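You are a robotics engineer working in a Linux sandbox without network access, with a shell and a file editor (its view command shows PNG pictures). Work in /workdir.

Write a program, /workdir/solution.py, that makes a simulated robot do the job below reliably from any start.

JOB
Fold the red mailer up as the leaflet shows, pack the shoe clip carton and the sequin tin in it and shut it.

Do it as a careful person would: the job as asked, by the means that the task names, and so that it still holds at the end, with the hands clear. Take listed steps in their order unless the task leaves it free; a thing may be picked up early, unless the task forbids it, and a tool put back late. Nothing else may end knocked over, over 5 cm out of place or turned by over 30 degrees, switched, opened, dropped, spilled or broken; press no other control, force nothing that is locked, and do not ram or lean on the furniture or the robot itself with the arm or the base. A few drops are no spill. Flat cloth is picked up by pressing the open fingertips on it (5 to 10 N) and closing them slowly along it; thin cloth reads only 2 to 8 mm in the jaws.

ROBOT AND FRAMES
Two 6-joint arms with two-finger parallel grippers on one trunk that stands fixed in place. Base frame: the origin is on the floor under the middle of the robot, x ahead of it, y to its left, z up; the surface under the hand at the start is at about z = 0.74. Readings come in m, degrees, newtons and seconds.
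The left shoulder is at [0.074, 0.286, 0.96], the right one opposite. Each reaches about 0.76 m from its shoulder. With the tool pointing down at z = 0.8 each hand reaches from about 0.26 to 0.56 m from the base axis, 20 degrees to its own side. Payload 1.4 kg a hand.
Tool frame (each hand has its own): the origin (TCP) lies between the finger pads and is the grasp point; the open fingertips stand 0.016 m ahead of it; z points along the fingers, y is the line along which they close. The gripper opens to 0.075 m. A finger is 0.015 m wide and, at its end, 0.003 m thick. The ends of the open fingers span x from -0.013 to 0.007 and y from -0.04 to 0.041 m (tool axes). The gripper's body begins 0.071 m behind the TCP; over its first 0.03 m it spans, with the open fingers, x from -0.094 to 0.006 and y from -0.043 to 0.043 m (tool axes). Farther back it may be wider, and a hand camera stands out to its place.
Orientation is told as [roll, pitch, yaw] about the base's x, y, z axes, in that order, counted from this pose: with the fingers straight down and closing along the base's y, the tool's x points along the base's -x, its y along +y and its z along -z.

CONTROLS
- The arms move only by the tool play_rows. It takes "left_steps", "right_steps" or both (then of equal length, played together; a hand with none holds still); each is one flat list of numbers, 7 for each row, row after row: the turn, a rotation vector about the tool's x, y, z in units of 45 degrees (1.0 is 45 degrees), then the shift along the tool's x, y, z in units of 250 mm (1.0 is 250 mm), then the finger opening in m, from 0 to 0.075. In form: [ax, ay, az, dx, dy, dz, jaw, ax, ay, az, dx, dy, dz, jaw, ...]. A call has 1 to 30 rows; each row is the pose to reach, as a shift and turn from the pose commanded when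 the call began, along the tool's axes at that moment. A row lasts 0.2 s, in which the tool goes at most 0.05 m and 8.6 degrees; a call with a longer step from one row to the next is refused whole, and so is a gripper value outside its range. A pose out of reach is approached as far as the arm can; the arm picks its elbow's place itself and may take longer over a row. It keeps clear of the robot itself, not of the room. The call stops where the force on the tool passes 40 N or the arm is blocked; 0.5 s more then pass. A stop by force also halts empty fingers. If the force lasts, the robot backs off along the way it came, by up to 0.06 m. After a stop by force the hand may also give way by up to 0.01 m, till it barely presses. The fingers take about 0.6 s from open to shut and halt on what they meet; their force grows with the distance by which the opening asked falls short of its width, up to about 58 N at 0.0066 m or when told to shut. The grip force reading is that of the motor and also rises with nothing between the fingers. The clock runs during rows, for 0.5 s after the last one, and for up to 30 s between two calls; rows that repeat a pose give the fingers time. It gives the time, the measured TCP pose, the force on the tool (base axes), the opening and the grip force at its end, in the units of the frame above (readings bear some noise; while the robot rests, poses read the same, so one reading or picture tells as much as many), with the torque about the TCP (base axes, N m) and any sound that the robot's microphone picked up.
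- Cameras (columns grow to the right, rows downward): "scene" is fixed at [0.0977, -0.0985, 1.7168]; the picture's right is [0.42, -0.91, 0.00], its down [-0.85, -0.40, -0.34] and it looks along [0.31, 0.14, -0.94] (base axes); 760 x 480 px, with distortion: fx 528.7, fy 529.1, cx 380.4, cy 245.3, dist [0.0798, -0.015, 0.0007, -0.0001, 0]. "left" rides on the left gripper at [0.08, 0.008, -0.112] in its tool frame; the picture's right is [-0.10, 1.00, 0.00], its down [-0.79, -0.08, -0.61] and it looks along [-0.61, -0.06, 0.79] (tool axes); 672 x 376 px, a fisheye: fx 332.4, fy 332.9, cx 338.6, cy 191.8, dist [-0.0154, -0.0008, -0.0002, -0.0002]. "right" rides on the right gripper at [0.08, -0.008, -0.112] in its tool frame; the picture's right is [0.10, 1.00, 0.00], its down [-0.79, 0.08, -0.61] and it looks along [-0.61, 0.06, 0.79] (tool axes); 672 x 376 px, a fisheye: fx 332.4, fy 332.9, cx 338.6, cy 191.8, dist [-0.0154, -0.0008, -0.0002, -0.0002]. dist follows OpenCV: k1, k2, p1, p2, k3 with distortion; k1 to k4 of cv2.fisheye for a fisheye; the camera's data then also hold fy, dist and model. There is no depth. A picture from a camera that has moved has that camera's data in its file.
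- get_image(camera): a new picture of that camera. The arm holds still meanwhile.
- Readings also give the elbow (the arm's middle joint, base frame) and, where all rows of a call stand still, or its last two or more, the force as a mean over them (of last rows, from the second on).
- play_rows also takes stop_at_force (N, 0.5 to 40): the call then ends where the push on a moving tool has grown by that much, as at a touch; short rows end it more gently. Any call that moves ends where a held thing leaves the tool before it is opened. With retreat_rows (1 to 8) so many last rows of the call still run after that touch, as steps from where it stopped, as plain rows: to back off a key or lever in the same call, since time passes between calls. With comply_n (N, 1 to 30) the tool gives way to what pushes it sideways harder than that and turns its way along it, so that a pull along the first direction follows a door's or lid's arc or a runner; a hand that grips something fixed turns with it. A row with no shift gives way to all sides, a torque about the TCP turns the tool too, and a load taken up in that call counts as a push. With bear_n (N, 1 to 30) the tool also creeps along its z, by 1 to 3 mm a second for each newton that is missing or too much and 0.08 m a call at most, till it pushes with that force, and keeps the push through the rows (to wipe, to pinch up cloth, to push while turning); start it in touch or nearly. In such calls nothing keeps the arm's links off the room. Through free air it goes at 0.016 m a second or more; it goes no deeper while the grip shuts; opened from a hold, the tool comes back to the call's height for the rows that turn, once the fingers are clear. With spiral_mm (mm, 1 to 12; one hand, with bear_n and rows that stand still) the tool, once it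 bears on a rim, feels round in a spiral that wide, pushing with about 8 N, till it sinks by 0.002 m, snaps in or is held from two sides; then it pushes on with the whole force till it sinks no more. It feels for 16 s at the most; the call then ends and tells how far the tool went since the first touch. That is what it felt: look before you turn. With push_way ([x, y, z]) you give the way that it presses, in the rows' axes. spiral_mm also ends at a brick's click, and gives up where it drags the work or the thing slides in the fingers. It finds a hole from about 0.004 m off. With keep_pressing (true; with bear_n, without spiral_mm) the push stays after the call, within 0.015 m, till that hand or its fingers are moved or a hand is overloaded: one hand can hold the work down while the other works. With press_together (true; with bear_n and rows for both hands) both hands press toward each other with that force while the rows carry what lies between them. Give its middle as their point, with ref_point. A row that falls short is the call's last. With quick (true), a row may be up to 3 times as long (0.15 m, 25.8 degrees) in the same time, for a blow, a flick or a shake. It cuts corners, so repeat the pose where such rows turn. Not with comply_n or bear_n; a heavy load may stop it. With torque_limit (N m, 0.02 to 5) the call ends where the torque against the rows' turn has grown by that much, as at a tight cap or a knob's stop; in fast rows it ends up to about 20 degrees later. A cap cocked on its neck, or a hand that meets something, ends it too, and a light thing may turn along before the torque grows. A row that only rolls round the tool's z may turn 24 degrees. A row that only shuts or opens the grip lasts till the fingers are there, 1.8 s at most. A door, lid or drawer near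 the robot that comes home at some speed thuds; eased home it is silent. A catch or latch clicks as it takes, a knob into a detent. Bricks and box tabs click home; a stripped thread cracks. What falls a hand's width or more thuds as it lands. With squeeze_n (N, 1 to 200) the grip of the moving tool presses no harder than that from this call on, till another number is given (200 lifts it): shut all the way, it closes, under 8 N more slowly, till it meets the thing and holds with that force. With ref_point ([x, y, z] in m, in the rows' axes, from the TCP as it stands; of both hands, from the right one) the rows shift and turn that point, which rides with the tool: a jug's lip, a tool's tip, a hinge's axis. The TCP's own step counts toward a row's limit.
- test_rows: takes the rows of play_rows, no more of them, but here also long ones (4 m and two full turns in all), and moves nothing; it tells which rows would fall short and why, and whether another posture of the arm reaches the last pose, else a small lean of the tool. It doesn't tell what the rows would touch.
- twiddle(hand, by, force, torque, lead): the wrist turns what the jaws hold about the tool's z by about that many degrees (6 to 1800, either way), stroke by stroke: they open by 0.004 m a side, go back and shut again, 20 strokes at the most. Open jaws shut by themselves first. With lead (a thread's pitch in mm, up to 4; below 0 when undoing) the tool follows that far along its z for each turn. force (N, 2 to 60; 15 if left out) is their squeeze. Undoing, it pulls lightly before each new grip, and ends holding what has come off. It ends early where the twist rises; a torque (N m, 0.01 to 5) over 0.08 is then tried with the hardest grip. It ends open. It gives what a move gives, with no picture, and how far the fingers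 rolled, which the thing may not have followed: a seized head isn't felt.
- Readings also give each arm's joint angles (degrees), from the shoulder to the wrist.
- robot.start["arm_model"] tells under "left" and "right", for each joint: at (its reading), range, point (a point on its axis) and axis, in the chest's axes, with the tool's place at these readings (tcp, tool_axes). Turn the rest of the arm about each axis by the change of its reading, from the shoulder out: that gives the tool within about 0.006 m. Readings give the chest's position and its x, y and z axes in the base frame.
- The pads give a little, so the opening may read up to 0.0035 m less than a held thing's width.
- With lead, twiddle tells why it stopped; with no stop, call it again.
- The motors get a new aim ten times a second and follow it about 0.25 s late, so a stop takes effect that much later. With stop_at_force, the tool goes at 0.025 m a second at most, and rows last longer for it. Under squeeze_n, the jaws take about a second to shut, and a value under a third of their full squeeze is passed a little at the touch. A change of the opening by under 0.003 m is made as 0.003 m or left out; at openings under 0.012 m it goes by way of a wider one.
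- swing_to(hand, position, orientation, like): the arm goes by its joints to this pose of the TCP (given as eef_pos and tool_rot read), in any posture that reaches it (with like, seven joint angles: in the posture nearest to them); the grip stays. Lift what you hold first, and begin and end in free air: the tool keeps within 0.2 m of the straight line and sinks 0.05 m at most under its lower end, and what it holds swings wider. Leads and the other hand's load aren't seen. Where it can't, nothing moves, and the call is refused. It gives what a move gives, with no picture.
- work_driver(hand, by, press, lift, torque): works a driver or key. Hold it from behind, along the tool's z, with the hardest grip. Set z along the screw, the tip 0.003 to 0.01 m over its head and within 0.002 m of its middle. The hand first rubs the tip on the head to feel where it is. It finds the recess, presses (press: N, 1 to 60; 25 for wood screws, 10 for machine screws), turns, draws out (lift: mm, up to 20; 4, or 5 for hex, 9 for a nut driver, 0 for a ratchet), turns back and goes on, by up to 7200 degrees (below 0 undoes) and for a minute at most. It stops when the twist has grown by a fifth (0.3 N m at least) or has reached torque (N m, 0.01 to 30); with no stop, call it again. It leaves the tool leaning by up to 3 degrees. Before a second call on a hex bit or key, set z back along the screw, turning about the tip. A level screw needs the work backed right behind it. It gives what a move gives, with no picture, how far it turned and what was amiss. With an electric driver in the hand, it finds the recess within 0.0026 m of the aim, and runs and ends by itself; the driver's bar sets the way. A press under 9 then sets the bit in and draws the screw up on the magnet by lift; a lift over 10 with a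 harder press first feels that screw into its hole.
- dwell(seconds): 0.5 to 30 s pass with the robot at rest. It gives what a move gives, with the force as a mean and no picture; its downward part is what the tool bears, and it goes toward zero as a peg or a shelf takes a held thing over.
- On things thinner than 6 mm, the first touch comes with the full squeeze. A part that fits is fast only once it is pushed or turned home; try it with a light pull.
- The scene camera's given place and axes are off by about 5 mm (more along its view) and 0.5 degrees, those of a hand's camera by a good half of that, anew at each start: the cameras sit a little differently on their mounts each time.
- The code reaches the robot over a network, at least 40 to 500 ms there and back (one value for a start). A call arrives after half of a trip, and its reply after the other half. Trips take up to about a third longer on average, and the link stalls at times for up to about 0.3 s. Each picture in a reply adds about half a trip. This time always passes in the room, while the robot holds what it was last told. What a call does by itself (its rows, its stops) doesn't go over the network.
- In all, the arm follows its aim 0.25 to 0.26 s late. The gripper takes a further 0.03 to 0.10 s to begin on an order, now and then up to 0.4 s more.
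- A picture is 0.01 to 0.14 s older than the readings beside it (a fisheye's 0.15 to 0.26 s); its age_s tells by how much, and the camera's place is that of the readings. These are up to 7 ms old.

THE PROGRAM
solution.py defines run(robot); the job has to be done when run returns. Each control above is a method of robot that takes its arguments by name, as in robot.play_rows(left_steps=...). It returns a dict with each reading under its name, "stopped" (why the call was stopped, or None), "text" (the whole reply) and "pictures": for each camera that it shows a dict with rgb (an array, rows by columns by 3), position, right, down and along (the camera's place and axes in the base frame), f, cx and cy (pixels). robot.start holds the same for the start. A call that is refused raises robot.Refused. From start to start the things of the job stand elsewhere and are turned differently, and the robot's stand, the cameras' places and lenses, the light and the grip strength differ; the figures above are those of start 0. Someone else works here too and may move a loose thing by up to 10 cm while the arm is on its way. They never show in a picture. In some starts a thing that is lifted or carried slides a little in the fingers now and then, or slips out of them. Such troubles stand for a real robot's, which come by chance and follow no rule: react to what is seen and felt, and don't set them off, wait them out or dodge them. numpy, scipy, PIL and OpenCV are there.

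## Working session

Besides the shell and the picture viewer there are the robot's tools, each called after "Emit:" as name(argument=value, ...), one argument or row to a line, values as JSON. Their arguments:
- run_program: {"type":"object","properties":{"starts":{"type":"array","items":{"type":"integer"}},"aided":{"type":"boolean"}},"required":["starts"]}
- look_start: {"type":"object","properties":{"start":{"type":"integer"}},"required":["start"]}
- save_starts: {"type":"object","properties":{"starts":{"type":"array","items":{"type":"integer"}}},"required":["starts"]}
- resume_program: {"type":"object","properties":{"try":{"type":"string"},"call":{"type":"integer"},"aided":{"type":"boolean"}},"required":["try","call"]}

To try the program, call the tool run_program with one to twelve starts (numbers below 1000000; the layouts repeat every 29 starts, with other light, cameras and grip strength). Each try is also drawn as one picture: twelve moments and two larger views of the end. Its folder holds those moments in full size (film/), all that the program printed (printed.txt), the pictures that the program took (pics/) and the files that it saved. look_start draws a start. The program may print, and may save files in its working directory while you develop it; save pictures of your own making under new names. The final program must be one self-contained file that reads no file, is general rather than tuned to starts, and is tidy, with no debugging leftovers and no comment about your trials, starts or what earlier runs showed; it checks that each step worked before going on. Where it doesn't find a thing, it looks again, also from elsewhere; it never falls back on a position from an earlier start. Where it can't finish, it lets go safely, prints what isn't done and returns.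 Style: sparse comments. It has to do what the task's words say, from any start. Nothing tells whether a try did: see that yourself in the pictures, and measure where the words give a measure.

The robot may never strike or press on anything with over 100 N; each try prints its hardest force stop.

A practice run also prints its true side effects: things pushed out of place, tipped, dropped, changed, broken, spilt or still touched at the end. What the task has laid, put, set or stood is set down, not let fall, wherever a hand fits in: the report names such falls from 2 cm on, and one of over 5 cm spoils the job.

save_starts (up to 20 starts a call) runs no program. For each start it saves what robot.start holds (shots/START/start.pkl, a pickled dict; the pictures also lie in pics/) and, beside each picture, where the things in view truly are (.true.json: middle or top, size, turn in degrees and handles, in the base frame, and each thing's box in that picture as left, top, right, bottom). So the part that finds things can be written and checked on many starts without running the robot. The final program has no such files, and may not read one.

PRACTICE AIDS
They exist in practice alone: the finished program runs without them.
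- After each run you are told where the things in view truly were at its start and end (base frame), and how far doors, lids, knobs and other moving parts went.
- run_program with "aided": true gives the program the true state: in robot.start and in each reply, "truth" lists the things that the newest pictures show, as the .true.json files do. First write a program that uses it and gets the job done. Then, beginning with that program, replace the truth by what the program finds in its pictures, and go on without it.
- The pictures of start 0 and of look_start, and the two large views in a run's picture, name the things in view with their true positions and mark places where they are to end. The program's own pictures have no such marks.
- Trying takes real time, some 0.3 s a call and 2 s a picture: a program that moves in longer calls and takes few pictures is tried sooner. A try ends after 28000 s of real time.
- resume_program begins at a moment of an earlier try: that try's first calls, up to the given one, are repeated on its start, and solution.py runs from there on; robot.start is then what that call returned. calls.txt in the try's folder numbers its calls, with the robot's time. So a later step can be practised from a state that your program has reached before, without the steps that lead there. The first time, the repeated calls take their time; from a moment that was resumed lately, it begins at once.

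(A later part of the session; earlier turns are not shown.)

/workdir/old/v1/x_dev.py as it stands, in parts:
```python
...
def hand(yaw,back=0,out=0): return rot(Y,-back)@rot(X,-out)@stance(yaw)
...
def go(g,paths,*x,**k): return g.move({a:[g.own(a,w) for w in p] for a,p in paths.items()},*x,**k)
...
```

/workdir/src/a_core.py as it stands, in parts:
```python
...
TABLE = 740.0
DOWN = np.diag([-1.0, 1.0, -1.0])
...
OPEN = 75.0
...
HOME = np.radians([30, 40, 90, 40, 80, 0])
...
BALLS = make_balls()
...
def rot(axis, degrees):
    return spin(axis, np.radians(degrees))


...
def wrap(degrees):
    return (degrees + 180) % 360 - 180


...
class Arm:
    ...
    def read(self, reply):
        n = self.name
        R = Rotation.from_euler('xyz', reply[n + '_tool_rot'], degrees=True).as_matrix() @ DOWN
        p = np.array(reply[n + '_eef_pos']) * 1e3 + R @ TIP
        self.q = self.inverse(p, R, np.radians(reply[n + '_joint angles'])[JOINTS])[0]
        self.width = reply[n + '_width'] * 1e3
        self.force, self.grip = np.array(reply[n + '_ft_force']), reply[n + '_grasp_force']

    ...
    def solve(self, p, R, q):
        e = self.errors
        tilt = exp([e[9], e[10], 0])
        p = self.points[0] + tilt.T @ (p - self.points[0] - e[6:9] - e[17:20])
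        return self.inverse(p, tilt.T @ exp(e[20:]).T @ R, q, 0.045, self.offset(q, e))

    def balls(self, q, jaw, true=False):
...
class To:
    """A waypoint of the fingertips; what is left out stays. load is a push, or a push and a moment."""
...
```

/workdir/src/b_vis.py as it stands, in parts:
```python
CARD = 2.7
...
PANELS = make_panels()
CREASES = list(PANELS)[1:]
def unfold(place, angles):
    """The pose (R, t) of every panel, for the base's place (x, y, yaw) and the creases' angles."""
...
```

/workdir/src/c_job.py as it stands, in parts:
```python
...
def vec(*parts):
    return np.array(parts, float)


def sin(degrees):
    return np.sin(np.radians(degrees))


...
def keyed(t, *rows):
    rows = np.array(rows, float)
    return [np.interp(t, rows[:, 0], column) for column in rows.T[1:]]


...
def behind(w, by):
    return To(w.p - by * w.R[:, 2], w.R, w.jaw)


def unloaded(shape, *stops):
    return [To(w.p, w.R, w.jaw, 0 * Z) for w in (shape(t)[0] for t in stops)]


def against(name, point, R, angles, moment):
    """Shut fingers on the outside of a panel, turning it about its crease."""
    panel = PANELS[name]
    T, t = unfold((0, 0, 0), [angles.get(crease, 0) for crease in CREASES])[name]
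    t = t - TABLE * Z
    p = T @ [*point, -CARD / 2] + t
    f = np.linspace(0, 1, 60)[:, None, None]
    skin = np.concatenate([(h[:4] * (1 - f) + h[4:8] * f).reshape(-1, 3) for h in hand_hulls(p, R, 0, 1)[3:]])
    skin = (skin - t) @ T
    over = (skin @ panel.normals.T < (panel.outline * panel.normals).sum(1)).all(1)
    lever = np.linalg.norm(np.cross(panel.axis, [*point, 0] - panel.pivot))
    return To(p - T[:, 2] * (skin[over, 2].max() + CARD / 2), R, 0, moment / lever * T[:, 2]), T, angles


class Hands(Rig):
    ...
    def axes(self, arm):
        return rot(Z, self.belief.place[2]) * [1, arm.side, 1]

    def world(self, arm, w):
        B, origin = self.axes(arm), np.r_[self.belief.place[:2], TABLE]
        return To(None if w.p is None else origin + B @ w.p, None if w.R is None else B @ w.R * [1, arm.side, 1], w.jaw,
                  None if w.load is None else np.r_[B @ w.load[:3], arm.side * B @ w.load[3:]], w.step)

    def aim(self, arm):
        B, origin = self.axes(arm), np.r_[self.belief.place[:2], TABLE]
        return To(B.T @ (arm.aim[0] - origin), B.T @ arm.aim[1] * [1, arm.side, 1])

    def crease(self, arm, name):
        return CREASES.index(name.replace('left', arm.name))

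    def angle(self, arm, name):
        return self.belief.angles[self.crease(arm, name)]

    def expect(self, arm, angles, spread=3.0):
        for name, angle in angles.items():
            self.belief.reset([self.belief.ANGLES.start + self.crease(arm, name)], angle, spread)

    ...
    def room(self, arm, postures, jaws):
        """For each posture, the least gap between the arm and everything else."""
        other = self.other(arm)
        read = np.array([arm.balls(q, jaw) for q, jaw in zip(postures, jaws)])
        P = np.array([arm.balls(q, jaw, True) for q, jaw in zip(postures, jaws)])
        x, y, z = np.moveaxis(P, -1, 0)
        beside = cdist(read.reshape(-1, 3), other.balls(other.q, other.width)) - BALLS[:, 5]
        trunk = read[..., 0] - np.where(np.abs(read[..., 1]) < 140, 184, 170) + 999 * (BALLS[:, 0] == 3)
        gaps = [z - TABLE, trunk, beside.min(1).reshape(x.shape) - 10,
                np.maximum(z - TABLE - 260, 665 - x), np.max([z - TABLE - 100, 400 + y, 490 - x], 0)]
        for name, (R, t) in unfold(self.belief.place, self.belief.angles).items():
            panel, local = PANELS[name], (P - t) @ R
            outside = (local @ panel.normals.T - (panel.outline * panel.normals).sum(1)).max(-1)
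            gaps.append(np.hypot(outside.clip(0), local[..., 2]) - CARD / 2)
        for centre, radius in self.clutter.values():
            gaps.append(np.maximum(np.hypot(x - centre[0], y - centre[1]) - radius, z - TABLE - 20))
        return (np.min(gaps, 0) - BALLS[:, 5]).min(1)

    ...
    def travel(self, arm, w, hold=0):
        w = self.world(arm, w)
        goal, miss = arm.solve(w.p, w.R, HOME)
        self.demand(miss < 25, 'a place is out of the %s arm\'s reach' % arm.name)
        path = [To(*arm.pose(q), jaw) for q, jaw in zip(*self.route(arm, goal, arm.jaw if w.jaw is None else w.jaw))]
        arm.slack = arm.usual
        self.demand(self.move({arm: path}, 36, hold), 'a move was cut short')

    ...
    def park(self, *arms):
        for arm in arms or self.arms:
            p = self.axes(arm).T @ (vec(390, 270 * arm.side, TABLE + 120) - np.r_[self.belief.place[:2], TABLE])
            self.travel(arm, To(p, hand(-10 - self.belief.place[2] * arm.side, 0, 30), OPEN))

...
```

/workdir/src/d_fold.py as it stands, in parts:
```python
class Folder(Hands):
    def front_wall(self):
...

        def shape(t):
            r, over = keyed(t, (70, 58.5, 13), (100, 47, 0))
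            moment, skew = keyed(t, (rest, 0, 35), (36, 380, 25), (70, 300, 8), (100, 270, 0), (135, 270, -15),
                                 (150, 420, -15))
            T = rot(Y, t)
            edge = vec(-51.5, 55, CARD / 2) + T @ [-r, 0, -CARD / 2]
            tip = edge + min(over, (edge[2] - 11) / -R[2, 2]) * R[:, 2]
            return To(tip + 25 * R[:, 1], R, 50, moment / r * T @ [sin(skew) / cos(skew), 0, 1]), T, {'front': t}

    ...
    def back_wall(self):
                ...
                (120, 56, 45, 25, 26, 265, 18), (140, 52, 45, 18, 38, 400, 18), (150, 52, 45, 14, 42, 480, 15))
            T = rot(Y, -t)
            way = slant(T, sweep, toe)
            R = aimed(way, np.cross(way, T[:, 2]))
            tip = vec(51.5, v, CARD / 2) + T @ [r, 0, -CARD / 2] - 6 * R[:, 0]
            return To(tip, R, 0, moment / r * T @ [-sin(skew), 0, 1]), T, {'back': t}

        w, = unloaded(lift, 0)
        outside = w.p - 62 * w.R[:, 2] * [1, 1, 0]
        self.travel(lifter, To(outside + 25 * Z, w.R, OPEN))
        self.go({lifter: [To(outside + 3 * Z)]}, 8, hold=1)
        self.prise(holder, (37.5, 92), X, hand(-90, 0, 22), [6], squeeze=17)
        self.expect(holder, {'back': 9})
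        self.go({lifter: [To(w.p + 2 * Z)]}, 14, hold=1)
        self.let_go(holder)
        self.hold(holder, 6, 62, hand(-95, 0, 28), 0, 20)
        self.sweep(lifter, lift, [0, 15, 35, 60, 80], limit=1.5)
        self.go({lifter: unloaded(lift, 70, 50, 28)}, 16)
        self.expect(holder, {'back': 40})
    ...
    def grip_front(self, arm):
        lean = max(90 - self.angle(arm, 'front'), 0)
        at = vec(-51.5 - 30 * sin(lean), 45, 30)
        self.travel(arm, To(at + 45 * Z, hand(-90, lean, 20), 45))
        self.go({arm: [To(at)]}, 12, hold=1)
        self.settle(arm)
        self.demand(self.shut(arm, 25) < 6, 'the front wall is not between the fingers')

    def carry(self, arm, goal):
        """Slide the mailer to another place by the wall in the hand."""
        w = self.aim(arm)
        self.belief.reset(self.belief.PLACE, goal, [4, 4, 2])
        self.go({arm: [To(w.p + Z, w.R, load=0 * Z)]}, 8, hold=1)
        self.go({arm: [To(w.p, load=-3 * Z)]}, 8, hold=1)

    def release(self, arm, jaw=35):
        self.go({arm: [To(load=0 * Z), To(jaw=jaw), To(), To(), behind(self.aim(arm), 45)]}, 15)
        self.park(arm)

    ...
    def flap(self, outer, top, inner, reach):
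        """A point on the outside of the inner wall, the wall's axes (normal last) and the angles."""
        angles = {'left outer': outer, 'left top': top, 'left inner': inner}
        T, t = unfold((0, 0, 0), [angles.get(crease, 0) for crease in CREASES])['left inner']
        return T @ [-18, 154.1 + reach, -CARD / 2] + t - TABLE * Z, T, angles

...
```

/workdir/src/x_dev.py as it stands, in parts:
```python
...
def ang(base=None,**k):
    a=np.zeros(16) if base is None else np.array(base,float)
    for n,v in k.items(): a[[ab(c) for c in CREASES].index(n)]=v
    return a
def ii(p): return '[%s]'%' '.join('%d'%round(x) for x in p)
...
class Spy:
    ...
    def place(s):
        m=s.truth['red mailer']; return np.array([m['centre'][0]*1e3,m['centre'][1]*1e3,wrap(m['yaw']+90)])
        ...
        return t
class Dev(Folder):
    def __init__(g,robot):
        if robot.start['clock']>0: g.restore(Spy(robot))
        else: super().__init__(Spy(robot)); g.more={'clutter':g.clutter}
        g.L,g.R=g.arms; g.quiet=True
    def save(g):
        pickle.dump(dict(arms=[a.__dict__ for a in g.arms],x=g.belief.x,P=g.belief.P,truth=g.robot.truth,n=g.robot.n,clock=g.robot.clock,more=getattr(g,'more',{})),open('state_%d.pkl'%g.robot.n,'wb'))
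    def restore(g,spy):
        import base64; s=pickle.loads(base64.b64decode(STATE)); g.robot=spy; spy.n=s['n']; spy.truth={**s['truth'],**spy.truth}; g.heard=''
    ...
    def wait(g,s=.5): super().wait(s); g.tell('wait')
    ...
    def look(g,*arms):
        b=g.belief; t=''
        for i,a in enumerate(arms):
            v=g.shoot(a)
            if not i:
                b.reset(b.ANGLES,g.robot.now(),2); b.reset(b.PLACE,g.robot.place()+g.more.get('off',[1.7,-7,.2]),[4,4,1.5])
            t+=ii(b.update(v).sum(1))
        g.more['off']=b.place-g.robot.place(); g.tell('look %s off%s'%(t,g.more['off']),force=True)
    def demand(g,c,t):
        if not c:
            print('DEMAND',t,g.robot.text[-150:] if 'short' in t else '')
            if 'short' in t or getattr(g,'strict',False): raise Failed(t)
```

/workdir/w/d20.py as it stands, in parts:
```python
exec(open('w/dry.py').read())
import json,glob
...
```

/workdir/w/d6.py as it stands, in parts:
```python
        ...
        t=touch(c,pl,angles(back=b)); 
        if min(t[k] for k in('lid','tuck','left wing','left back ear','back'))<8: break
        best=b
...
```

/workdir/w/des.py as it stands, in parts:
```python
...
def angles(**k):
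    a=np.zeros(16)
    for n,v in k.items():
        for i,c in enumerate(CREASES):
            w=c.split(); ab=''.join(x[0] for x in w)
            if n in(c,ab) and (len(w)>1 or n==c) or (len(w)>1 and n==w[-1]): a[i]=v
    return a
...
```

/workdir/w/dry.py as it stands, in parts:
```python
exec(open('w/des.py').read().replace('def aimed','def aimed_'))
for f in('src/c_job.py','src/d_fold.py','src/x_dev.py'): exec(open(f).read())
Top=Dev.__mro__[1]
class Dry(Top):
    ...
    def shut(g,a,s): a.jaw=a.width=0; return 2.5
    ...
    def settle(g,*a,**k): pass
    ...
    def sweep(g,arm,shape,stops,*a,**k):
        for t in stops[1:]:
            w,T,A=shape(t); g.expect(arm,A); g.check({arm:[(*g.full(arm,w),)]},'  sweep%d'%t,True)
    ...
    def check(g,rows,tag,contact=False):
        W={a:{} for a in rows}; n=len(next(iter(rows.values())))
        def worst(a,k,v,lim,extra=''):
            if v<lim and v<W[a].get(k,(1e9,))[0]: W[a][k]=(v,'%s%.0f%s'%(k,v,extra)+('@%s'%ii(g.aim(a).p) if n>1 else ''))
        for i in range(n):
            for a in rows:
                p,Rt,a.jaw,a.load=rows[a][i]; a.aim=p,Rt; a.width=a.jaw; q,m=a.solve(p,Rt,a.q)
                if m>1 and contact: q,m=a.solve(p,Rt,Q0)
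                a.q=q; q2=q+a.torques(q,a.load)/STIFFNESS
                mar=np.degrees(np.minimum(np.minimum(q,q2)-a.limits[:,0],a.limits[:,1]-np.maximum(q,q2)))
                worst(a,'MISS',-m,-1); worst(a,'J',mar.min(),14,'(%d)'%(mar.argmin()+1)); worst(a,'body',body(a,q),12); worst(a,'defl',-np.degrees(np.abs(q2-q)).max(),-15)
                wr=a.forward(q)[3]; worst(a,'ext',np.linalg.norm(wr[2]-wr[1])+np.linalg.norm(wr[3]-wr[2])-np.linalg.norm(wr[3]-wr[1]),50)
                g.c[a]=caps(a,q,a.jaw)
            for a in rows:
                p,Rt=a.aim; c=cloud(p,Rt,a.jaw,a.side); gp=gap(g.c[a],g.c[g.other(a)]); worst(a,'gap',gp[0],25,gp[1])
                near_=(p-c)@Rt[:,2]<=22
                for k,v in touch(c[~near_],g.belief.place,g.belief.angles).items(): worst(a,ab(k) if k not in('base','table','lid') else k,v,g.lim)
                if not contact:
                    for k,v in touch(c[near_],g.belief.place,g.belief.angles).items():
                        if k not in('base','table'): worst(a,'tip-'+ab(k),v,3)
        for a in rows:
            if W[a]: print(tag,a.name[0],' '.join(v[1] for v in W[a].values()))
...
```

```bash
cd /workdir; cat > src/e_pack.py <<'E'


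class Packer(Folder):
    def local(self, arm, w):
        """A waypoint in the base frame, told in the mailer's axes."""
        B, origin = self.axes(arm), np.r_[self.belief.place[:2], TABLE]
        return To(B.T @ (w.p - origin), B.T @ w.R * [1, arm.side, 1], w.jaw)

    def grip_at(self, arm, spot, yaw, lean, floor=0.0):
        return self.local(arm, To(vec(*spot[:2], TABLE + floor + 4 + 5 * abs(sin(lean))), rot(Z, yaw) @ rot(Y, -lean) @ DOWN, OPEN))

    def take(self, arm, name, spot, yaw, lean):
        w = self.grip_at(arm, spot, yaw, lean)
        self.travel(arm, To(w.p + 45 * Z, w.R, OPEN), hold=1)
        self.go({arm: [To(w.p + 24 * Z)]}, 10)
        self.settle(arm, within=2)
        self.go({arm: [w]}, 8, hold=1)
        self.settle(arm, within=2)
        self.demand(self.shut(arm, 14) > 40, 'the %s is not between the fingers' % name)
        self.go({arm: [To(w.p + 15 * Z, step=8), To(w.p + 90 * Z)]})

    def put_in(self, arm, lean, floor):
        R = hand(-90, 4, lean)
        p = vec(1, 0, floor + 6 + 5 * abs(sin(lean)))
        self.travel(arm, To(p + [-12, 0, 85], R))
        self.go({arm: [To(p + [-2, 0, 62 - floor])]}, 10)
        self.settle(arm)
        self.go({arm: [To(p)]}, 8, hold=1)
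        self.settle(arm, within=2)
        self.go({arm: [To(jaw=arm.width + 9), To(), To(), To(p + [-2, 0, 30], step=8), To(p + [-10, 0, 75])]}, 15)

    def wing(self, arm):
        name = 'left wing'
        rest, back, lid = (self.angle(arm, n) for n in (name, 'back', 'lid'))
        stances = (0, -90, 0, 62), (60, -90, 10, 62), (120, -90, 35, 58), (165, -90, 48, 41)

        def shape(t, farther=0):
            moment = np.interp(t - rest, [0, 15, 35, 80], [0, 110, 160, 170])
            give = np.interp(t, [0, 30, 90, 160], [0, 6, 2, -6])
            return against(name, (162, 77.2 + 38 + farther), hand(*keyed(t, *stances)),
                           {'back': back, 'lid': lid + give, name: t}, moment)

        w, T, _ = shape(rest)
        w = To(w.p - 10 * T[:, 2], w.R, 0)
        self.travel(arm, behind(w, 35))
        self.go({arm: [w]}, 10)
        self.sweep(arm, shape, [rest] + [t for t in (30, 60, 90, 120, 145, 165) if t > rest + 10], limit=1.5)
        self.wait(2)
        back = unloaded(lambda t: shape(t, 0), 150, 130, 110, 88)
        self.expect(arm, {name: 93})
        self.go({arm: back + [To(back[-1].p + 20 * Y), behind(To(back[-1].p + 20 * Y, back[-1].R), 20)]}, 14)
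E
sed -i 's/class Dev(Folder)/class Dev(Packer)/' src/x_dev.py
sed -i "s#src/d_fold.py src/x_dev.py#src/d_fold.py src/e_pack.py src/x_dev.py#" mk
sed -i "s#'src/d_fold.py','src/x_dev.py'#'src/d_fold.py','src/e_pack.py','src/x_dev.py'#" w/dry.py
cat > w/d21.py <<'E'
exec(open('w/dry.py').read())
A=dict(fr=89,ba=89,lfe=89,lbe=89,rfe=89,rbe=89,lo=90,lt=90,li=90,ro=90,rt=90,ri=90)
for pl in (428,20,-3),(410,0,0):
  for lean in 0,15,30:
    print('---',pl,lean); g=Dry(pl,**A); R.jaw=R.width=48; g.put_in(R,lean,2.7); g.park(R); L.jaw=L.width=53; g.put_in(L,lean,19.7)
for pl in (428,0,0),(410,0,0):
    print('wing',pl); g=Dry(pl,**A); g.grip_front(R); g.wing(L)
E
python w/d21.py
```

```text
--- (428, 20, -3) 0
  route put_in:25 r n52 t0.8 room 60..26..26
put_in:26 r ext33@[-1 0 68]
put_in:28 r ext36@[-1 0 53] fr7@[1 0 9] lt8@[1 0 9] li8@[1 0 9]
put_in:30 r ext34@[-9 0 84] fr3@[1 0 9] lid4@[1 0 9] lt8@[1 0 9] li8@[1 0 9] lw4@[1 0 9]
  route park:169 r n45 t2.0 room 34..34..53
put_in:28 l lid7@[1 0 26] rw7@[1 0 26]
put_in:30 l lid2@[1 0 26] rw2@[1 0 26]
--- (428, 20, -3) 15
put_in:28 r fr6@[1 0 10]
put_in:30 r fr2@[1 0 10] lid4@[1 0 10]
  route park:169 r n45 t1.6 room 32..32..53
put_in:28 l lid6@[1 0 27]
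put_in:30 l fr8@[1 0 27] lid2@[1 0 27]
--- (428, 20, -3) 30
put_in:28 r fr3@[1 0 11] lid8@[1 0 11]
put_in:30 r fr0@[1 0 11] ba6@[1 0 11] lid3@[1 0 11]
put_in:28 l lid6@[1 0 28]
put_in:30 l fr6@[1 0 28] lid1@[1 0 28] tu7@[-1 0 58]
--- (410, 0, 0) 0
  route put_in:25 r n50 t0.8 room 60..26..26
put_in:28 r fr7@[1 0 9] lt8@[1 0 9] li8@[1 0 9]
put_in:30 r fr3@[1 0 9] lid4@[1 0 9] lt8@[1 0 9] li8@[1 0 9] lw4@[1 0 9]
  route park:169 r n45 t1.8 room 33..33..53
  route put_in:25 l n50 t0.8 room 108..24..24
put_in:28 l lid7@[1 0 26] rw7@[1 0 26]
put_in:30 l lid2@[1 0 26] rw2@[1 0 26]
--- (410, 0, 0) 15
put_in:28 r fr6@[1 0 10]
put_in:30 r fr2@[1 0 10] lid4@[1 0 10]
  route park:169 r n45 t1.0 room 21..21..53
put_in:28 l lid6@[1 0 27]
put_in:30 l fr8@[1 0 27] lid2@[1 0 27]
--- (410, 0, 0) 30
put_in:28 r fr3@[1 0 11] lid8@[1 0 11]
put_in:30 r fr0@[1 0 11] ba6@[1 0 11] lid3@[1 0 11]
put_in:28 l lid6@[1 0 28]
put_in:30 l fr6@[1 0 28] lid1@[1 0 28] tu7@[-1 0 58]
wing (428, 0, 0)
  sweep145 l gap24slope/rackA
  sweep165 l gap13slope/rackA
wing:51 l gap21slope/rackA@[36 46 114] lw0@[36 46 114] tip-lw0@[25 55 114]
wing (410, 0, 0)
  sweep145 l gap23slope/rackA
  sweep165 l gap13slope/rackA
wing:51 l gap21slope/rackA@[36 46 114] lw0@[36 46 114] tip-lw0@[25 55 114]
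```

```bash
cd /workdir; cat > w/e45.py <<'E'
def item(g,n):
    t=g.robot.truth[n]; return np.array(t['centre'])*1e3+np.r_[g.more['off'][:2],0],t['yaw']
def show(g):
    for n in 'shoe clip carton','sequin tin': t=g.robot.truth[n]; print('  ',n[:4],ii(np.array(t['centre'])*1e3),t['yaw'],t['tilt'])
def run(robot):
    g=Dev(robot); L,R=g.arms
    p,yaw=item(g,'shoe clip carton'); g.take(R,'carton',p,wrap(yaw+180),15); print('w',R.width); g.look(R); show(g)
    g.put_in(R,15,2.7); g.look(R); show(g); g.park(R)
    p,yaw=item(g,'sequin tin'); g.take(L,'tin',p,0,15); print('w',L.width); g.look(L); show(g)
    g.put_in(L,15,19.7); g.park(L); g.look(L,None); show(g)
    g.grip_front(R); g.carry(R,(415,0,0)); g.go({R:[To(load=-10*Z)]}); g.look(L); g.wing(L); g.park(L); g.look(L)
E
./mk w/e45.py 065 357
```

```text
(no output)
```

Emit:
resume_program(
  try="runs/065_start9",
  call=357,
  aided=true,
)

```text
start 9: the program ran to its end; ended at 958 s after 67 calls; force stops 0; side effects: mailer front is still touched; picture: runs/066_start9/film.png
truly, at the start (base frame, m): red mailer middle [0.381, 0.036, 0.741], turned -85.0 degrees; shoe clip carton middle [0.395, -0.337, 0.748], turned -159.0 degrees; red mailer inside top [0.385, 0.037, 0.743], turned -85.0 degrees; sequin tin middle [0.462, 0.338, 0.748], turned -87.0 degrees; red mailer right front ear middle [0.311, -0.078, 0.741], turned to -0.0 degrees (shut 90.0, open 0.0); red mailer right outer wall middle [0.391, -0.081, 0.741], turned to -0.0 degrees (shut 90.0, open 0.0); red mailer right wall top middle [0.394, -0.114, 0.741], turned to -0.0 degrees (shut 90.0, open 0.0); red mailer front wall middle [0.301, 0.029, 0.741], turned to 0.0 degrees (shut 90.0, open 0.0); red mailer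 right inner wall middle [0.397, -0.146, 0.741], turned to -0.0 degrees (shut 90.0, open 0.0); red mailer right back ear middle [0.47, -0.064, 0.741], turned to 0.0 degrees (shut 90.0, open 0.0); red mailer left front ear middle [0.293, 0.137, 0.741], turned to -0.0 degrees (shut 90.0, open 0.0); red mailer left outer wall middle [0.371, 0.154, 0.741], turned to -0.0 degrees (shut 90.0, open 0.0); red mailer left wall top middle [0.368, 0.187, 0.741], turned to -0.0 degrees (shut 90.0, open 0.0); red mailer left inner wall middle [0.365, 0.219, 0.741], turned to -0.0 degrees (shut 90.0, open 0.0); red mailer back wall middle [0.462, 0.043, 0.741], turned to -0.0 degrees (shut 90.0, open 0.0); red mailer left back ear middle [0.451, 0.15, 0.741], turned to 0.0 degrees (shut 90.0, open 0.0)
truly, at the end (base frame, m): red mailer middle [0.417, 0.005, 0.742], turned -91.0 degrees; shoe clip carton middle [0.427, 0.008, 0.751], turned -99.0 degrees; red mailer inside top [0.421, 0.005, 0.743], turned -91.0 degrees; sequin tin middle [0.42, 0.006, 0.768], turned -175.0 degrees; red mailer front wall middle [0.365, 0.007, 0.771], turned to 89.7 degrees (shut 90.0, open 0.0); red mailer right inner wall middle [0.415, -0.076, 0.773], turned to 98.3 degrees (shut 90.0, open 0.0); red mailer right wall top middle [0.415, -0.08, 0.801], turned to 80.9 degrees (shut 90.0, open 0.0); red mailer right outer wall middle [0.415, -0.083, 0.771], turned to 89.6 degrees (shut 90.0, open 0.0); red mailer back wall middle [0.469, 0.004, 0.771], turned to 89.2 degrees (shut 90.0, open 0.0); red mailer right lid wing middle [0.469, -0.094, 0.851], turned to 0.7 degrees (shut 90.0, open 0.0); red mailer lid middle [0.471, 0.004, 0.85], turned to -1.5 degrees (shut 90.0, open 0.0); red mailer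 left inner wall middle [0.418, 0.087, 0.773], turned to 98.9 degrees (shut 90.0, open 0.0); red mailer left wall top middle [0.418, 0.091, 0.801], turned to 80.3 degrees (shut 90.0, open 0.0); red mailer left outer wall middle [0.419, 0.094, 0.771], turned to 89.6 degrees (shut 90.0, open 0.0); red mailer left back ear middle [0.448, 0.09, 0.77], turned to 89.4 degrees (shut 90.0, open 0.0); red mailer left lid wing middle [0.451, 0.084, 0.851], turned to 84.8 degrees (shut 90.0, open 0.0)
truly, parts that move: red mailer right front ear turns from 90 (shut) to 0 (open) degrees: -0 at the start, -0 to 103.3 on the way, 89.4 at the end; red mailer right outer wall turns from 90 (shut) to 0 (open) degrees: -0 at the start, -0.3 to 90.4 on the way, 89.6 at the end; red mailer right wall top turns from 90 (shut) to 0 (open) degrees: -0 at the start, -1 to 98.1 on the way, 80.9 at the end; red mailer front wall turns from 90 (shut) to 0 (open) degrees: 0 at the start, 0 to 90.9 on the way, 89.7 at the end; red mailer right inner wall turns from 90 (shut) to 0 (open) degrees: -0 at the start, -0.1 to 107.2 on the way, 98.3 at the end; red mailer right back ear turns from 90 (shut) to 0 (open) degrees: 0 at the start, 0 to 90 on the way, 89.4 at the end; red mailer left front ear turns from 90 (shut) to 0 (open) degrees: -0 at the start, -0 to 89.6 on the way, 89.4 at the end; red mailer left outer wall turns from 90 (shut) to 0 (open) degrees: -0 at the start, -0 to 90 on the way, 89.6 at the end
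#358 travel r[-16 358 51]e[0 2 -1] | fr89 ba89 lfe89 lbe89 lo90 lt80 li99 rfe89 rbe89 ro90 rt80 ri99 box[428 20 -3 0] 
w 47.1
#365 look [141 149] off[  4.4 -11.1  -0. ] |  
   shoe [396 -336 840] -160.0 1
   sequ [462 327 748] -85.0 0
#366 travel r[-11 0 94]e[0 2 -3] w47.1 |  box[428 28 -2 0] 
#371 put_in r[1 0 10]e[13 -15 19] w47.1 |  box[428 28 -1 3] 
#372 settle r[1 0 10]e[13 -15 18] w47.1 |  the right forearm leant on something, up to 6 N
#373 settle r[1 0 10]e[14 -16 16] w47.1 |  box[429 28 -1 5] the right forearm leant on something, up to 7 N
#374 settle r[1 0 10]e[14 -15 15] w47.1 |  the right forearm leant on something, up to 8 N
#375 put_in r[-9 0 85]e[-1 5 0] |  box[423 23 -1 0] the right forearm leant on something, up to 8 N
#376 look [60 84] off[ 2.4 -4.  -0.3] |  
   shoe [433 25 751] -99.0 0
   sequ [462 327 748] -85.0 0
w 51.5
#387 look [83 111] off[ 2.2 -2.7 -0.8] |  
   shoe [433 25 751] -99.0 0
   sequ [464 330 841] -85.0 0
#395 settle l[1 0 27]e[6 -5 4] w51.5 |  the left forearm leant on something, up to 5 N
#396 settle l[1 0 27]e[6 -5 3] w51.5 |  the left forearm leant on something, up to 6 N
#397 put_in l[-9 0 102]e[-1 2 4] |  the left forearm leant on something, up to 6 N
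#401 look [143 157][210 222] off[ 1.7 -6.3  0.4] |  
   shoe [434 25 751] -99.0 0
   sequ [427 23 768] -176.0 0
#407 wait |  box[425 23 -3 0] 
#409 carry r[-52 45 31]e[1 -3 0] w2.5 |  box[416 7 -1 0] 
#412 look [127 137] off[ 2.2 -5.6  0.5] |  
#415 sweep l[35 113 111]e[-11 -3 -2] | fr91 ba91 lid5 lw34 
#416 sweep l[21 101 111]e[-4 -4 2] | lw57 
#417 sweep l[15 81 112]e[-4 -2 0] | lid2 lw90 
#418 sweep l[21 61 114]e[2 3 -1] | lid-1 lw112 
#419 sweep l[34 48 114]e[3 2 0] | ba89 lid-4 lw140 
#420 sweep l[45 42 113]e[0 7 -5] | lid-5 lw148 
#422 wing l[11 120 121]e[1 1 0] | lid-2 lw85 box[417 5 -1 0] 
#424 look [129 140] off[ 1.6 -5.3  0.2] |
```

View /workdir/runs/066_start9/film.png

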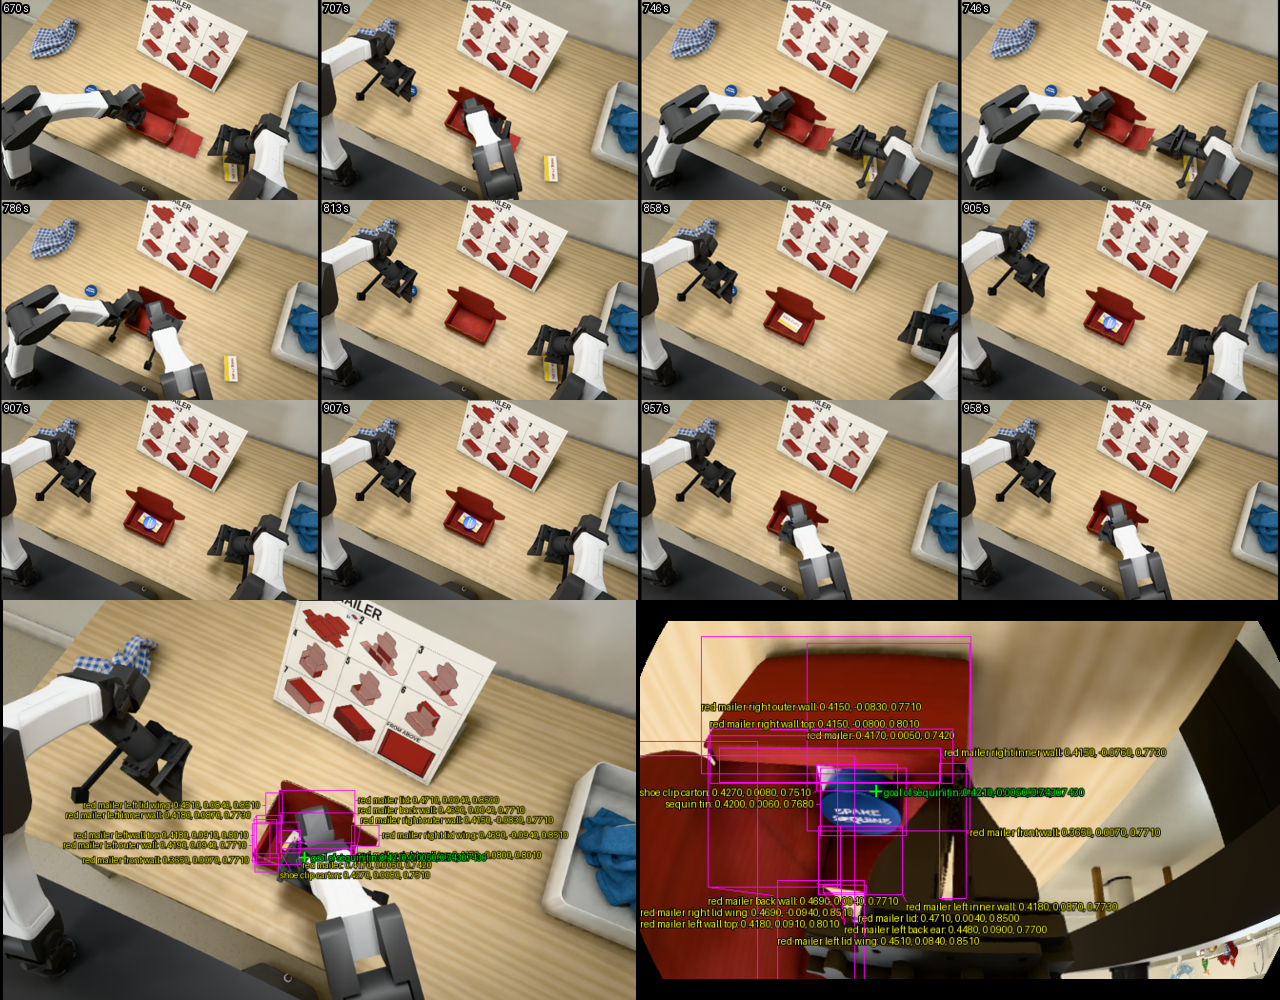

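```bash
cd /workdir; python - <<'E'
s=open('w/dry.py').read()
s=s.replace("                if not contact:\n","                P=a.balls(a.q,a.jaw,True)[BALLS[:,0]>0]\n                for k,(Rp,t) in unfold(g.belief.place,g.belief.angles).items():\n                    pn=PANELS[k]; l=(P-t)@Rp; worst(a,'W-'+k[:7],(np.hypot((l@pn.normals.T-(pn.outline*pn.normals).sum(1)).max(1).clip(0),l[:,2])-BALLS[BALLS[:,0]>0,5]).min(),10)\n                if not contact:\n")
open('w/dry.py','w').write(s)
E
cat > w/d22.py <<'E'
exec(open('w/dry.py').read())
A=dict(fr=89,ba=89,lfe=89,lbe=89,rfe=89,rbe=89,lo=90,lt=90,li=90,ro=90,rt=90,ri=90)
def at(g,a,w,tag,contact=False):
    w=g.world(a,w); a.q=a.solve(w.p,w.R,HOME)[0]; g.check({a:[(w.p,w.R,w.jaw,np.zeros(6) if w.load is None else w.load)]},tag,contact)
g=Dry((428,10,0),**A)
for out in 0,15,30:
  for back,u in (4,1),(8,4),(12,7),(15,9):
    at(g,R,To(vec(u,0,10),hand(-90,back,out),56),'in out%d back%d'%(out,back))
for x in 415,435:
  g=Dry((x,0,0),lw=93,rw=93,**A)
  for lam,v in (25,20),(35,25),(45,35),(55,45):
    for lid,t in (0,0),(10,50),(10,90),(10,110):
        g.belief.angles[:]=ang(lw=93,rw=93,lid=lid,tu=t,**A); T,o=unfold((0,0,0),g.belief.angles)['tuck']
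        p=T@[222,v,0]+o-TABLE*Z; g.lim=-1; at(g,L,To(p,hand(-90,lid+t,lam),3),'x%d lam%d t%d'%(x,lam,lid+t),True)
E
python w/d22.py
```

```text
in out0 back4 r fr4 lid5 lw5 W-lid3 W-tuck-1
in out0 back8 r fr1 lid7 lt7 li6 lw7 W-lid10 W-tuck9
in out0 back12 r fr0 lfe6 lo7 lt3 li4
in out0 back15 r fr0 lfe5 lo7 lt1 li1
in out15 back4 r fr2 lid5 W-tuck-16
in out15 back8 r fr0 lid6 W-tuck-5
in out15 back12 r fr0 W-tuck6
in out15 back15 r fr0
in out30 back4 r fr0 ba6 lid4 W-tuck-19
in out30 back8 r fr0 ba8 lid5 W-tuck-8
in out30 back12 r fr0 lid7 W-tuck3
in out30 back15 r fr0 lid8
x415 lam25 t0 l ext48
x415 lam25 t60 l body-11
x415 lam25 t100 l MISS-29 J3(4) body-38
x415 lam25 t120 l MISS-61 J3(4) body-36
x415 lam35 t60 l body-9
x415 lam35 t100 l MISS-32 J3(4) body-33
x415 lam35 t120 l MISS-62 J3(4) body-30
x415 lam45 t60 l body8
x415 lam45 t100 l MISS-33 J3(4) body-7
x415 lam45 t120 l MISS-59 J3(4) body3
x415 lam55 t100 l MISS-30 J3(4) body5
x415 lam55 t120 l MISS-51 J3(4)
x435 lam25 t0 l ext32
x435 lam25 t60 l body7
x435 lam25 t100 l MISS-28 J3(4) body-21
x435 lam25 t120 l MISS-60 J3(4) body-18
x435 lam35 t60 l body9
x435 lam35 t100 l MISS-30 J3(4) body-16
x435 lam35 t120 l MISS-61 J3(4) body-11
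x435 lam45 t100 l MISS-31 J3(4) body10
x435 lam45 t120 l MISS-57 J3(4)
x435 lam55 t100 l MISS-28 J3(4)
x435 lam55 t120 l MISS-49 J3(4)
```

```bash
cd /workdir; python - <<'E'
s=open('src/e_pack.py').read()
s=s.replace("""        R = hand(-90, 4, lean)
        p = vec(1, 0, floor + 6 + 5 * abs(sin(lean)))
        self.travel(arm, To(p + [-12, 0, 85], R))
        self.go({arm: [To(p + [-2, 0, 62 - floor])]}, 10)""","""        R = hand(-90, 13, lean)
        p = vec(10, 0, floor + 11 + 5 * abs(sin(lean)))
        self.travel(arm, To(p + [-20, 0, 95 - floor], R))
        self.go({arm: [To(p + [-8, 0, 62 - floor])]}, 10)""")
s=s.replace("To(p + [-2, 0, 30], step=8), To(p + [-10, 0, 75])]","To(p + [-4, 0, 30], step=8), To(p + [-14, 0, 75])]")
s=s.replace("(30, 60, 90, 120, 145, 165)","(30, 60, 90, 120, 145, 165, 180)").replace("[0, 30, 90, 160], [0, 6, 2, -6]","[0, 30, 90, 160, 180], [0, 6, 2, -6, -8]").replace("unloaded(lambda t: shape(t, 0), 150, 130, 110, 88)","unloaded(shape, 150, 130, 110, 88)").replace("def shape(t, farther=0):","def shape(t):").replace("38 + farther","38")
s+='''
    def tuck(self, arm):
        """Take the tuck flap by its faces and turn it about its crease."""
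        back, lid, rest = (self.angle(arm, name) for name in ('back', 'lid', 'tuck'))

        def shape(t):
            load = np.interp(t - rest, [0, 14], [0, 1])
            angles = {'back': back, 'lid': lid + 5 * load, 'tuck': t}
            tip, T = outside('tuck', (221, 28), angles)
            push = vec(1.5, 0, -6)
            moment = np.cross(T @ [-11, 0, 0], push) - 290 * Y
            R = hand(-90, back + angles['lid'] + t - 90, 42)
            return To(tip + CARD / 2 * T[:, 2], R, load=load * np.r_[push, moment]), T, angles

        w, = unloaded(shape, rest)
        self.travel(arm, To(w.p + 55 * Z + 25 * Y, w.R, 40))
        self.go({arm: [w]}, 12, hold=1)
        self.settle(arm)
        self.demand(self.shut(arm, 45) < 6, 'the tuck flap is not between the fingers')
        self.sweep(arm, shape, [rest, 20, 45, 70])
        self.wait(2)
        self.go({arm: unloaded(shape, 55, 36)}, 10)
        self.expect(arm, {'tuck': 34}, 5)
        self.go({arm: [To(jaw=30), To(), To(), behind(self.aim(arm), 55)]}, 15)

    def roof(self, arm, lid, tuck, lean, jaw):
        """The near fingertip on the tuck flap, the far one above the lid."""
        angles = {'back': 89, 'lid': lid, 'tuck': tuck}
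        tip, T = outside('tuck', (210 + 34, 12), angles)
        R = hand(-90, lean, np.interp(lid, [0, 45], [30, 15]))
        return To(tip + jaw / 2 * R[:, 1], R, jaw), tip, angles

    def curl(self, arm):
        rest = [self.angle(arm, name) for name in ('lid', 'tuck')]

        def shape(t):
            lid, tuck, lean, on_lid, on_tuck = keyed(
                t, (0, *rest, 0, 0, 0), (20, rest[0] + 12, rest[1] + 10, 0, 280, 130), (45, 24, 68, 4, 300, 270),
                (70, 32, 92, 8, 300, 290), (95, 42, 110, 8, 300, 290))
            w, tip, angles = self.roof(arm, lid, tuck, lean, 66)
            levers = [np.cross(-Y, tip - outside(name, (PANELS[name].pivot[0], 12), angles)[0]) for name in ('lid', 'tuck')]
            w.load = np.linalg.pinv(levers) @ [on_lid, on_tuck]
            w.load = np.r_[w.load, np.cross(tip - w.p, w.load)]
            return w, np.eye(3), angles

        w, = unloaded(shape, 0)
        self.travel(arm, To(w.p + [15, 0, 25], w.R, w.jaw))
        self.go({arm: [To(w.p + [3, 0, 5])]}, 8)
        self.sweep(arm, shape, [0, 20, 45, 70, 85, 95], limit=3)
'''
open('src/e_pack.py','w').write(s)
s=open('src/c_job.py').read()
s=s.replace('''def against(name''','''def outside(name, point, angles):
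    """A point on the outer face of a panel, and the panel's axes (normal last, pointing inward)."""
    T, t = unfold((0, 0, 0), [angles.get(crease, 0) for crease in CREASES])[name]
    return T @ [*point, -CARD / 2] + t - TABLE * Z, T


def against(name''')
s=s.replace('''    T, t = unfold((0, 0, 0), [angles.get(crease, 0) for crease in CREASES])[name]
    t = t - TABLE * Z
    p = T @ [*point, -CARD / 2] + t
''','''    p, T = outside(name, point, angles)
''').replace("skin = (skin - t) @ T","skin = (skin - p) @ T + [*point, 0]").replace("(skin[over, 2].max() + CARD / 2)","skin[over, 2].max()")
open('src/c_job.py','w').write(s)
s=open('src/d_fold.py').read()
s=s.replace('''        T, t = unfold((0, 0, 0), [angles.get(crease, 0) for crease in CREASES])['left inner']
        return T @ [-18, 154.1 + reach, -CARD / 2] + t - TABLE * Z, T, angles''','''        return *outside('left inner', (-18, 154.1 + reach), angles), angles''')
s=s.replace('''        outside = w.p - 62 * w.R[:, 2] * [1, 1, 0]
        self.travel(lifter, To(outside + 25 * Z, w.R, OPEN))
        self.go({lifter: [To(outside + 3 * Z)]}, 8, hold=1)''','''        beside = w.p - 62 * w.R[:, 2] * [1, 1, 0]
        self.travel(lifter, To(beside + 25 * Z, w.R, OPEN))
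        self.go({lifter: [To(beside + 3 * Z)]}, 8, hold=1)''')
open('src/d_fold.py','w').write(s)
s=open('src/c_job.py').read()
s=s.replace("""            outside = (local @ panel.normals.T - (panel.outline * panel.normals).sum(1)).max(-1)
            gaps.append(np.hypot(outside.clip(0),""","""            beyond = (local @ panel.normals.T - (panel.outline * panel.normals).sum(1)).max(-1)
            gaps.append(np.hypot(beyond.clip(0),""")
open('src/c_job.py','w').write(s)
E
cat > w/d21.py <<'E'
exec(open('w/dry.py').read())
A=dict(fr=89,ba=89,lfe=89,lbe=89,rfe=89,rbe=89,lo=90,lt=90,li=90,ro=90,rt=90,ri=90)
g=Dry((428,0,0),**A); R.jaw=R.width=48; g.put_in(R,15,2.7); g.park(R); L.jaw=L.width=53; g.put_in(L,15,19.7)
for pl in (428,0,0),(415,0,0):
    print('tuck',pl); g=Dry(pl,lw=93,rw=93,**A); g.tuck(L); print('curl'); g.curl(L)
E
python w/d21.py | sed 's/tip-[a-z0-9]*@\[[^]]*\]//g'
```

```text
put_in:28 r fr5@[10 0 15] W-tuck5@[10 0 15]
put_in:30 r fr1@[10 0 15] lid6@[10 0 15] W-tuck5@[10 0 15]
put_in:28 l W-tuck10@[10 0 32]
put_in:30 l lid4@[10 0 32] W-tuck10@[10 0 32]
tuck (428, 0, 0)Traceback (most recent call last):
  File "/workdir/w/d21.py", line 5, in <module>
    print('tuck',pl); g=Dry(pl,lw=93,rw=93,**A); g.tuck(L); print('curl'); g.curl(L)
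                                                 ~~~~~~^^^
  File "<string>", line 71, in tuck
  File "<string>", line 22, in sweep
  File "<string>", line 44, in check
  File "<string>", line 15, in caps
TypeError: unsupported operand type(s) for *: 'float' and 'NoneType'
```

```bash
cd /workdir; sed -i 's/return To(tip + CARD \/ 2 \* T\[:, 2\], R, load=load \* np.r_\[push, moment\]), T, angles/return To(tip + CARD \/ 2 * T[:, 2], R, 0, load * np.r_[push, moment]), T, angles/' src/e_pack.py; sed -i 's/self.go({arm: \[w\]}, 12, hold=1)\n        self.settle(arm)\n        self.demand(self.shut(arm, 45)/X/' src/e_pack.py; python - <<'E'
s=open('/workdir/src/e_pack.py').read()
s=s.replace("""w.R, 40))
        self.go({arm: [w]}, 12, hold=1)""","""w.R, 40))
        self.go({arm: [To(w.p)]}, 12, hold=1)""")
open('/workdir/src/e_pack.py','w').write(s)
E
python w/d21.py | sed 's/tip-[a-z0-9]*@\[[^]]*\]//g' | tail -n +5
```

```text
tuck (428, 0, 0)
  sweep20 l tu0
  sweep45 l tu0
  sweep70 l J11(4) body11 tu0
tuck:73 l tu0@[35 28 164] 
curl
curl:99 l ext17@[67 12 202] 
tuck (415, 0, 0)
  sweep20 l tu0
  sweep45 l tu0
  sweep70 l J9(4) body-0 tu0
tuck:73 l body5@[35 28 164] tu0@[35 28 164] 
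curl
curl:99 l ext28@[67 12 202] 
```

```bash
cd /workdir; sed -i 's/np.interp(lid, \[0, 45\], \[30, 15\])/np.interp(lid, [0, 45], [38, 15])/; s/t, (0, \*rest, 0, 0, 0), (20, rest\[0\] + 12, rest\[1\] + 10, 0, 280, 130), (45, 24, 68, 4, 300, 270)/t, (0, *rest, 8, 0, 0), (20, rest[0] + 12, rest[1] + 10, 8, 280, 130), (45, 24, 68, 8, 300, 270)/' src/e_pack.py
cat > w/e46.py <<'E'
def run(robot):
    g=Dev(robot); L,R=g.arms
    g.wing(L); g.park(L); g.release(R); g.look(L); g.grip_front(L); g.carry(L,(430,0,0)); g.go({L:[To(load=-10*Z)]}); g.look(R); g.wing(R); g.park(R); g.release(L); g.look(R,L)
    g.quiet=False
    g.tuck(L); g.look(R); g.curl(L); g.look(R,L,None)
E
./mk w/e46.py 066 424
```

```text
(no output)
```

Emit:
resume_program(
  try="runs/066_start9",
  call=424,
  aided=true,
)

```text
start 9: the program ran to its end; ended at 1105 s after 62 calls; force stops 0; side effects: mailer flap is still touched; picture: runs/067_start9/film.png
truly, at the start (base frame, m): red mailer middle [0.381, 0.036, 0.741], turned -85.0 degrees; shoe clip carton middle [0.395, -0.337, 0.748], turned -159.0 degrees; red mailer inside top [0.385, 0.037, 0.743], turned -85.0 degrees; sequin tin middle [0.462, 0.338, 0.748], turned -87.0 degrees; red mailer right front ear middle [0.311, -0.078, 0.741], turned to -0.0 degrees (shut 90.0, open 0.0); red mailer right outer wall middle [0.391, -0.081, 0.741], turned to -0.0 degrees (shut 90.0, open 0.0); red mailer right wall top middle [0.394, -0.114, 0.741], turned to -0.0 degrees (shut 90.0, open 0.0); red mailer front wall middle [0.301, 0.029, 0.741], turned to 0.0 degrees (shut 90.0, open 0.0); red mailer right inner wall middle [0.397, -0.146, 0.741], turned to -0.0 degrees (shut 90.0, open 0.0); red mailer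 right back ear middle [0.47, -0.064, 0.741], turned to 0.0 degrees (shut 90.0, open 0.0); red mailer left front ear middle [0.293, 0.137, 0.741], turned to -0.0 degrees (shut 90.0, open 0.0); red mailer left outer wall middle [0.371, 0.154, 0.741], turned to -0.0 degrees (shut 90.0, open 0.0); red mailer left wall top middle [0.368, 0.187, 0.741], turned to -0.0 degrees (shut 90.0, open 0.0); red mailer left inner wall middle [0.365, 0.219, 0.741], turned to -0.0 degrees (shut 90.0, open 0.0); red mailer back wall middle [0.462, 0.043, 0.741], turned to -0.0 degrees (shut 90.0, open 0.0); red mailer left back ear middle [0.451, 0.15, 0.741], turned to 0.0 degrees (shut 90.0, open 0.0)
truly, at the end (base frame, m): red mailer middle [0.462, 0.007, 0.741], turned -92.0 degrees; sequin tin middle [0.465, 0.007, 0.768], turned -176.0 degrees; red mailer tuck flap middle [0.406, 0.01, 0.84], turned to 63.3 degrees (shut 90.0, open 0.0); red mailer lid middle [0.47, 0.007, 0.827], turned to 56.5 degrees (shut 90.0, open 0.0); red mailer left lid wing middle [0.462, 0.081, 0.809], turned to 99.9 degrees (shut 90.0, open 0.0); red mailer left wall top middle [0.466, 0.093, 0.801], turned to 80.4 degrees (shut 90.0, open 0.0); red mailer front wall middle [0.411, 0.01, 0.771], turned to 90.2 degrees (shut 90.0, open 0.0); red mailer left inner wall middle [0.465, 0.089, 0.773], turned to 98.8 degrees (shut 90.0, open 0.0); red mailer right lid wing middle [0.455, -0.068, 0.809], turned to 92.4 degrees (shut 90.0, open 0.0); red mailer left outer wall middle [0.466, 0.096, 0.771], turned to 89.6 degrees (shut 90.0, open 0.0); red mailer back wall middle [0.513, 0.005, 0.771], turned to 91.3 degrees (shut 90.0, open 0.0); red mailer right wall top middle [0.458, -0.078, 0.801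], turned to 81.0 degrees (shut 90.0, open 0.0); red mailer right outer wall middle [0.458, -0.081, 0.771], turned to 89.6 degrees (shut 90.0, open 0.0); mailer leaflet middle [0.805, 0.02, 0.873], turned -99.0 degrees; laundry tub middle [0.67, -0.592, 0.785], turned 0.0 degrees; blue t-shirt middle [0.68, -0.595, 0.776], its own corners (two of the hem, then the upper outer ends) [[0.675, -0.516, 0.745], [0.683, -0.588, 0.745], [0.581, -0.644, 0.745], [0.756, -0.54, 0.745]], the middle of its top edge [0.657, -0.679, 0.749], 20% lying open
truly, parts that move: red mailer right front ear turns from 90 (shut) to 0 (open) degrees: -0 at the start, -0 to -0 on the way, -0 at the end; red mailer right outer wall turns from 90 (shut) to 0 (open) degrees: -0 at the start, -0 to 89.6 on the way, 89.6 at the end; red mailer right wall top turns from 90 (shut) to 0 (open) degrees: -0 at the start, -0 to 81 on the way, 81 at the end; red mailer front wall turns from 90 (shut) to 0 (open) degrees: 0 at the start, 0 to 90.9 on the way, 90.2 at the end; red mailer right inner wall turns from 90 (shut) to 0 (open) degrees: -0 at the start, -0 to 98.8 on the way, 98.2 at the end; red mailer right back ear turns from 90 (shut) to 0 (open) degrees: 0 at the start, 0 to 0 on the way, 0 at the end; red mailer left front ear turns from 90 (shut) to 0 (open) degrees: -0 at the start, -0 to -0 on the way, -0 at the end; red mailer left outer wall turns from 90 (shut) to 0 (open) degrees: -0 at the start, -0 to 89.6 on the way, 89.6 at the end
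#425 travel l[8 125 128]e[-1 0 -1] w20.8 | fr90 ba89 lfe89 lbe89 lo90 lt80 li99 lw85 rfe89 rbe89 ro90 rt81 ri98 box[417 5 -1 0] 
#427 sweep l[21 61 114]e[0 -7 8] | lw125 
#428 sweep l[34 48 114]e[2 2 1] | lid-4 lw142 
#429 sweep l[46 42 113]e[-2 5 -6] | lw152 
#430 sweep l[56 39 112]e[3 6 -3] | ba87 lid-8 lw172 
#432 wing l[11 120 121]e[1 2 1] | ba89 lid-2 lw100 
#436 look [132 147] off[ 1.4 -5.7 -0. ] |  
#442 carry l[-52 45 31]e[-2 -1 0] w2.5 |  box[423 4 -1 0] 
#445 look [113 120] off[ 3.  -9.3  0.1] |  
#448 sweep r[34 113 111]e[-13 -4 -4] | ba91 lid4 rw38 
#449 sweep r[20 101 111]e[-4 -4 2] | rw57 
#450 sweep r[14 81 112]e[-5 -4 1] | lid1 rw91 
#451 sweep r[21 61 114]e[1 0 0] | lid-2 rw116 
#452 sweep r[33 48 114]e[6 0 7] | ba89 lid-5 rw140 box[425 5 1 0] 
#453 sweep r[45 42 113]e[1 6 -4] | rw149 
#454 sweep r[55 39 112]e[4 5 1] | ba87 lid-9 rw161 box[427 7 2 0] 
#456 wing r[11 120 121]e[-7 2 -8] | ba89 lid-2 rw92 
#462 look [152 165][134 151] off[ 2.1 -7.5 -0.3] |  
#463 travel l[56 53 225]e[-1 0 0] |  
#464 tuck l[57 28 171]e[-3 0 -2] |  
#465 settle l[57 28 171]e[-3 1 -4] |  
#466 settle l[57 28 171]e[2 -1 5] |  
#467 settle l[57 28 171]e[2 -1 2] |  
#468 shut l[57 28 171]e[1 -1 2] w2.2 | tu-2 
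#469 wait |  
#470 sweep l[43 28 170]e[-6 2 -1] w2.2 | lid8 tu14 
#471 sweep l[39 28 167]e[0 2 -2] w2.2 | tu43 box[427 7 2 2] 
#472 sweep l[37 28 163]e[1 0 -4] w2.2 | lid5 tu70 
#473 wait |  
#474 tuck l[41 28 168]e[3 2 1] w2.2 | lid2 tu38 box[428 7 2 0] 
#475 tuck l[15 65 200]e[4 -1 7] |  
#476 look [144 160] off[ 2.3 -7.8 -0. ] |  
#477 travel l[79 13 216]e[-5 0 -6] |  
#478 curl l[68 12 197]e[-2 2 -1] |  
#479 sweep l[36 12 180]e[-3 2 -5] | ba91 lid14 tu51 
#480 sweep l[12 12 157]e[2 5 -4] | lid26 tu69 
#481 sweep l[5 12 133]e[10 6 -7] | lid43 tu73 box[451 9 0 0] 
#482 sweep l[2 12 119]e[8 5 -5] | lid52 tu67 box[455 8 -2 0] 
#483 sweep l[2 12 111]e[10 5 -4] | lid56 tu63 box[462 7 -2 0] 
#486 look [114 118][68 82][34 44] off[ 2.  -6.2 -0.5] |
```

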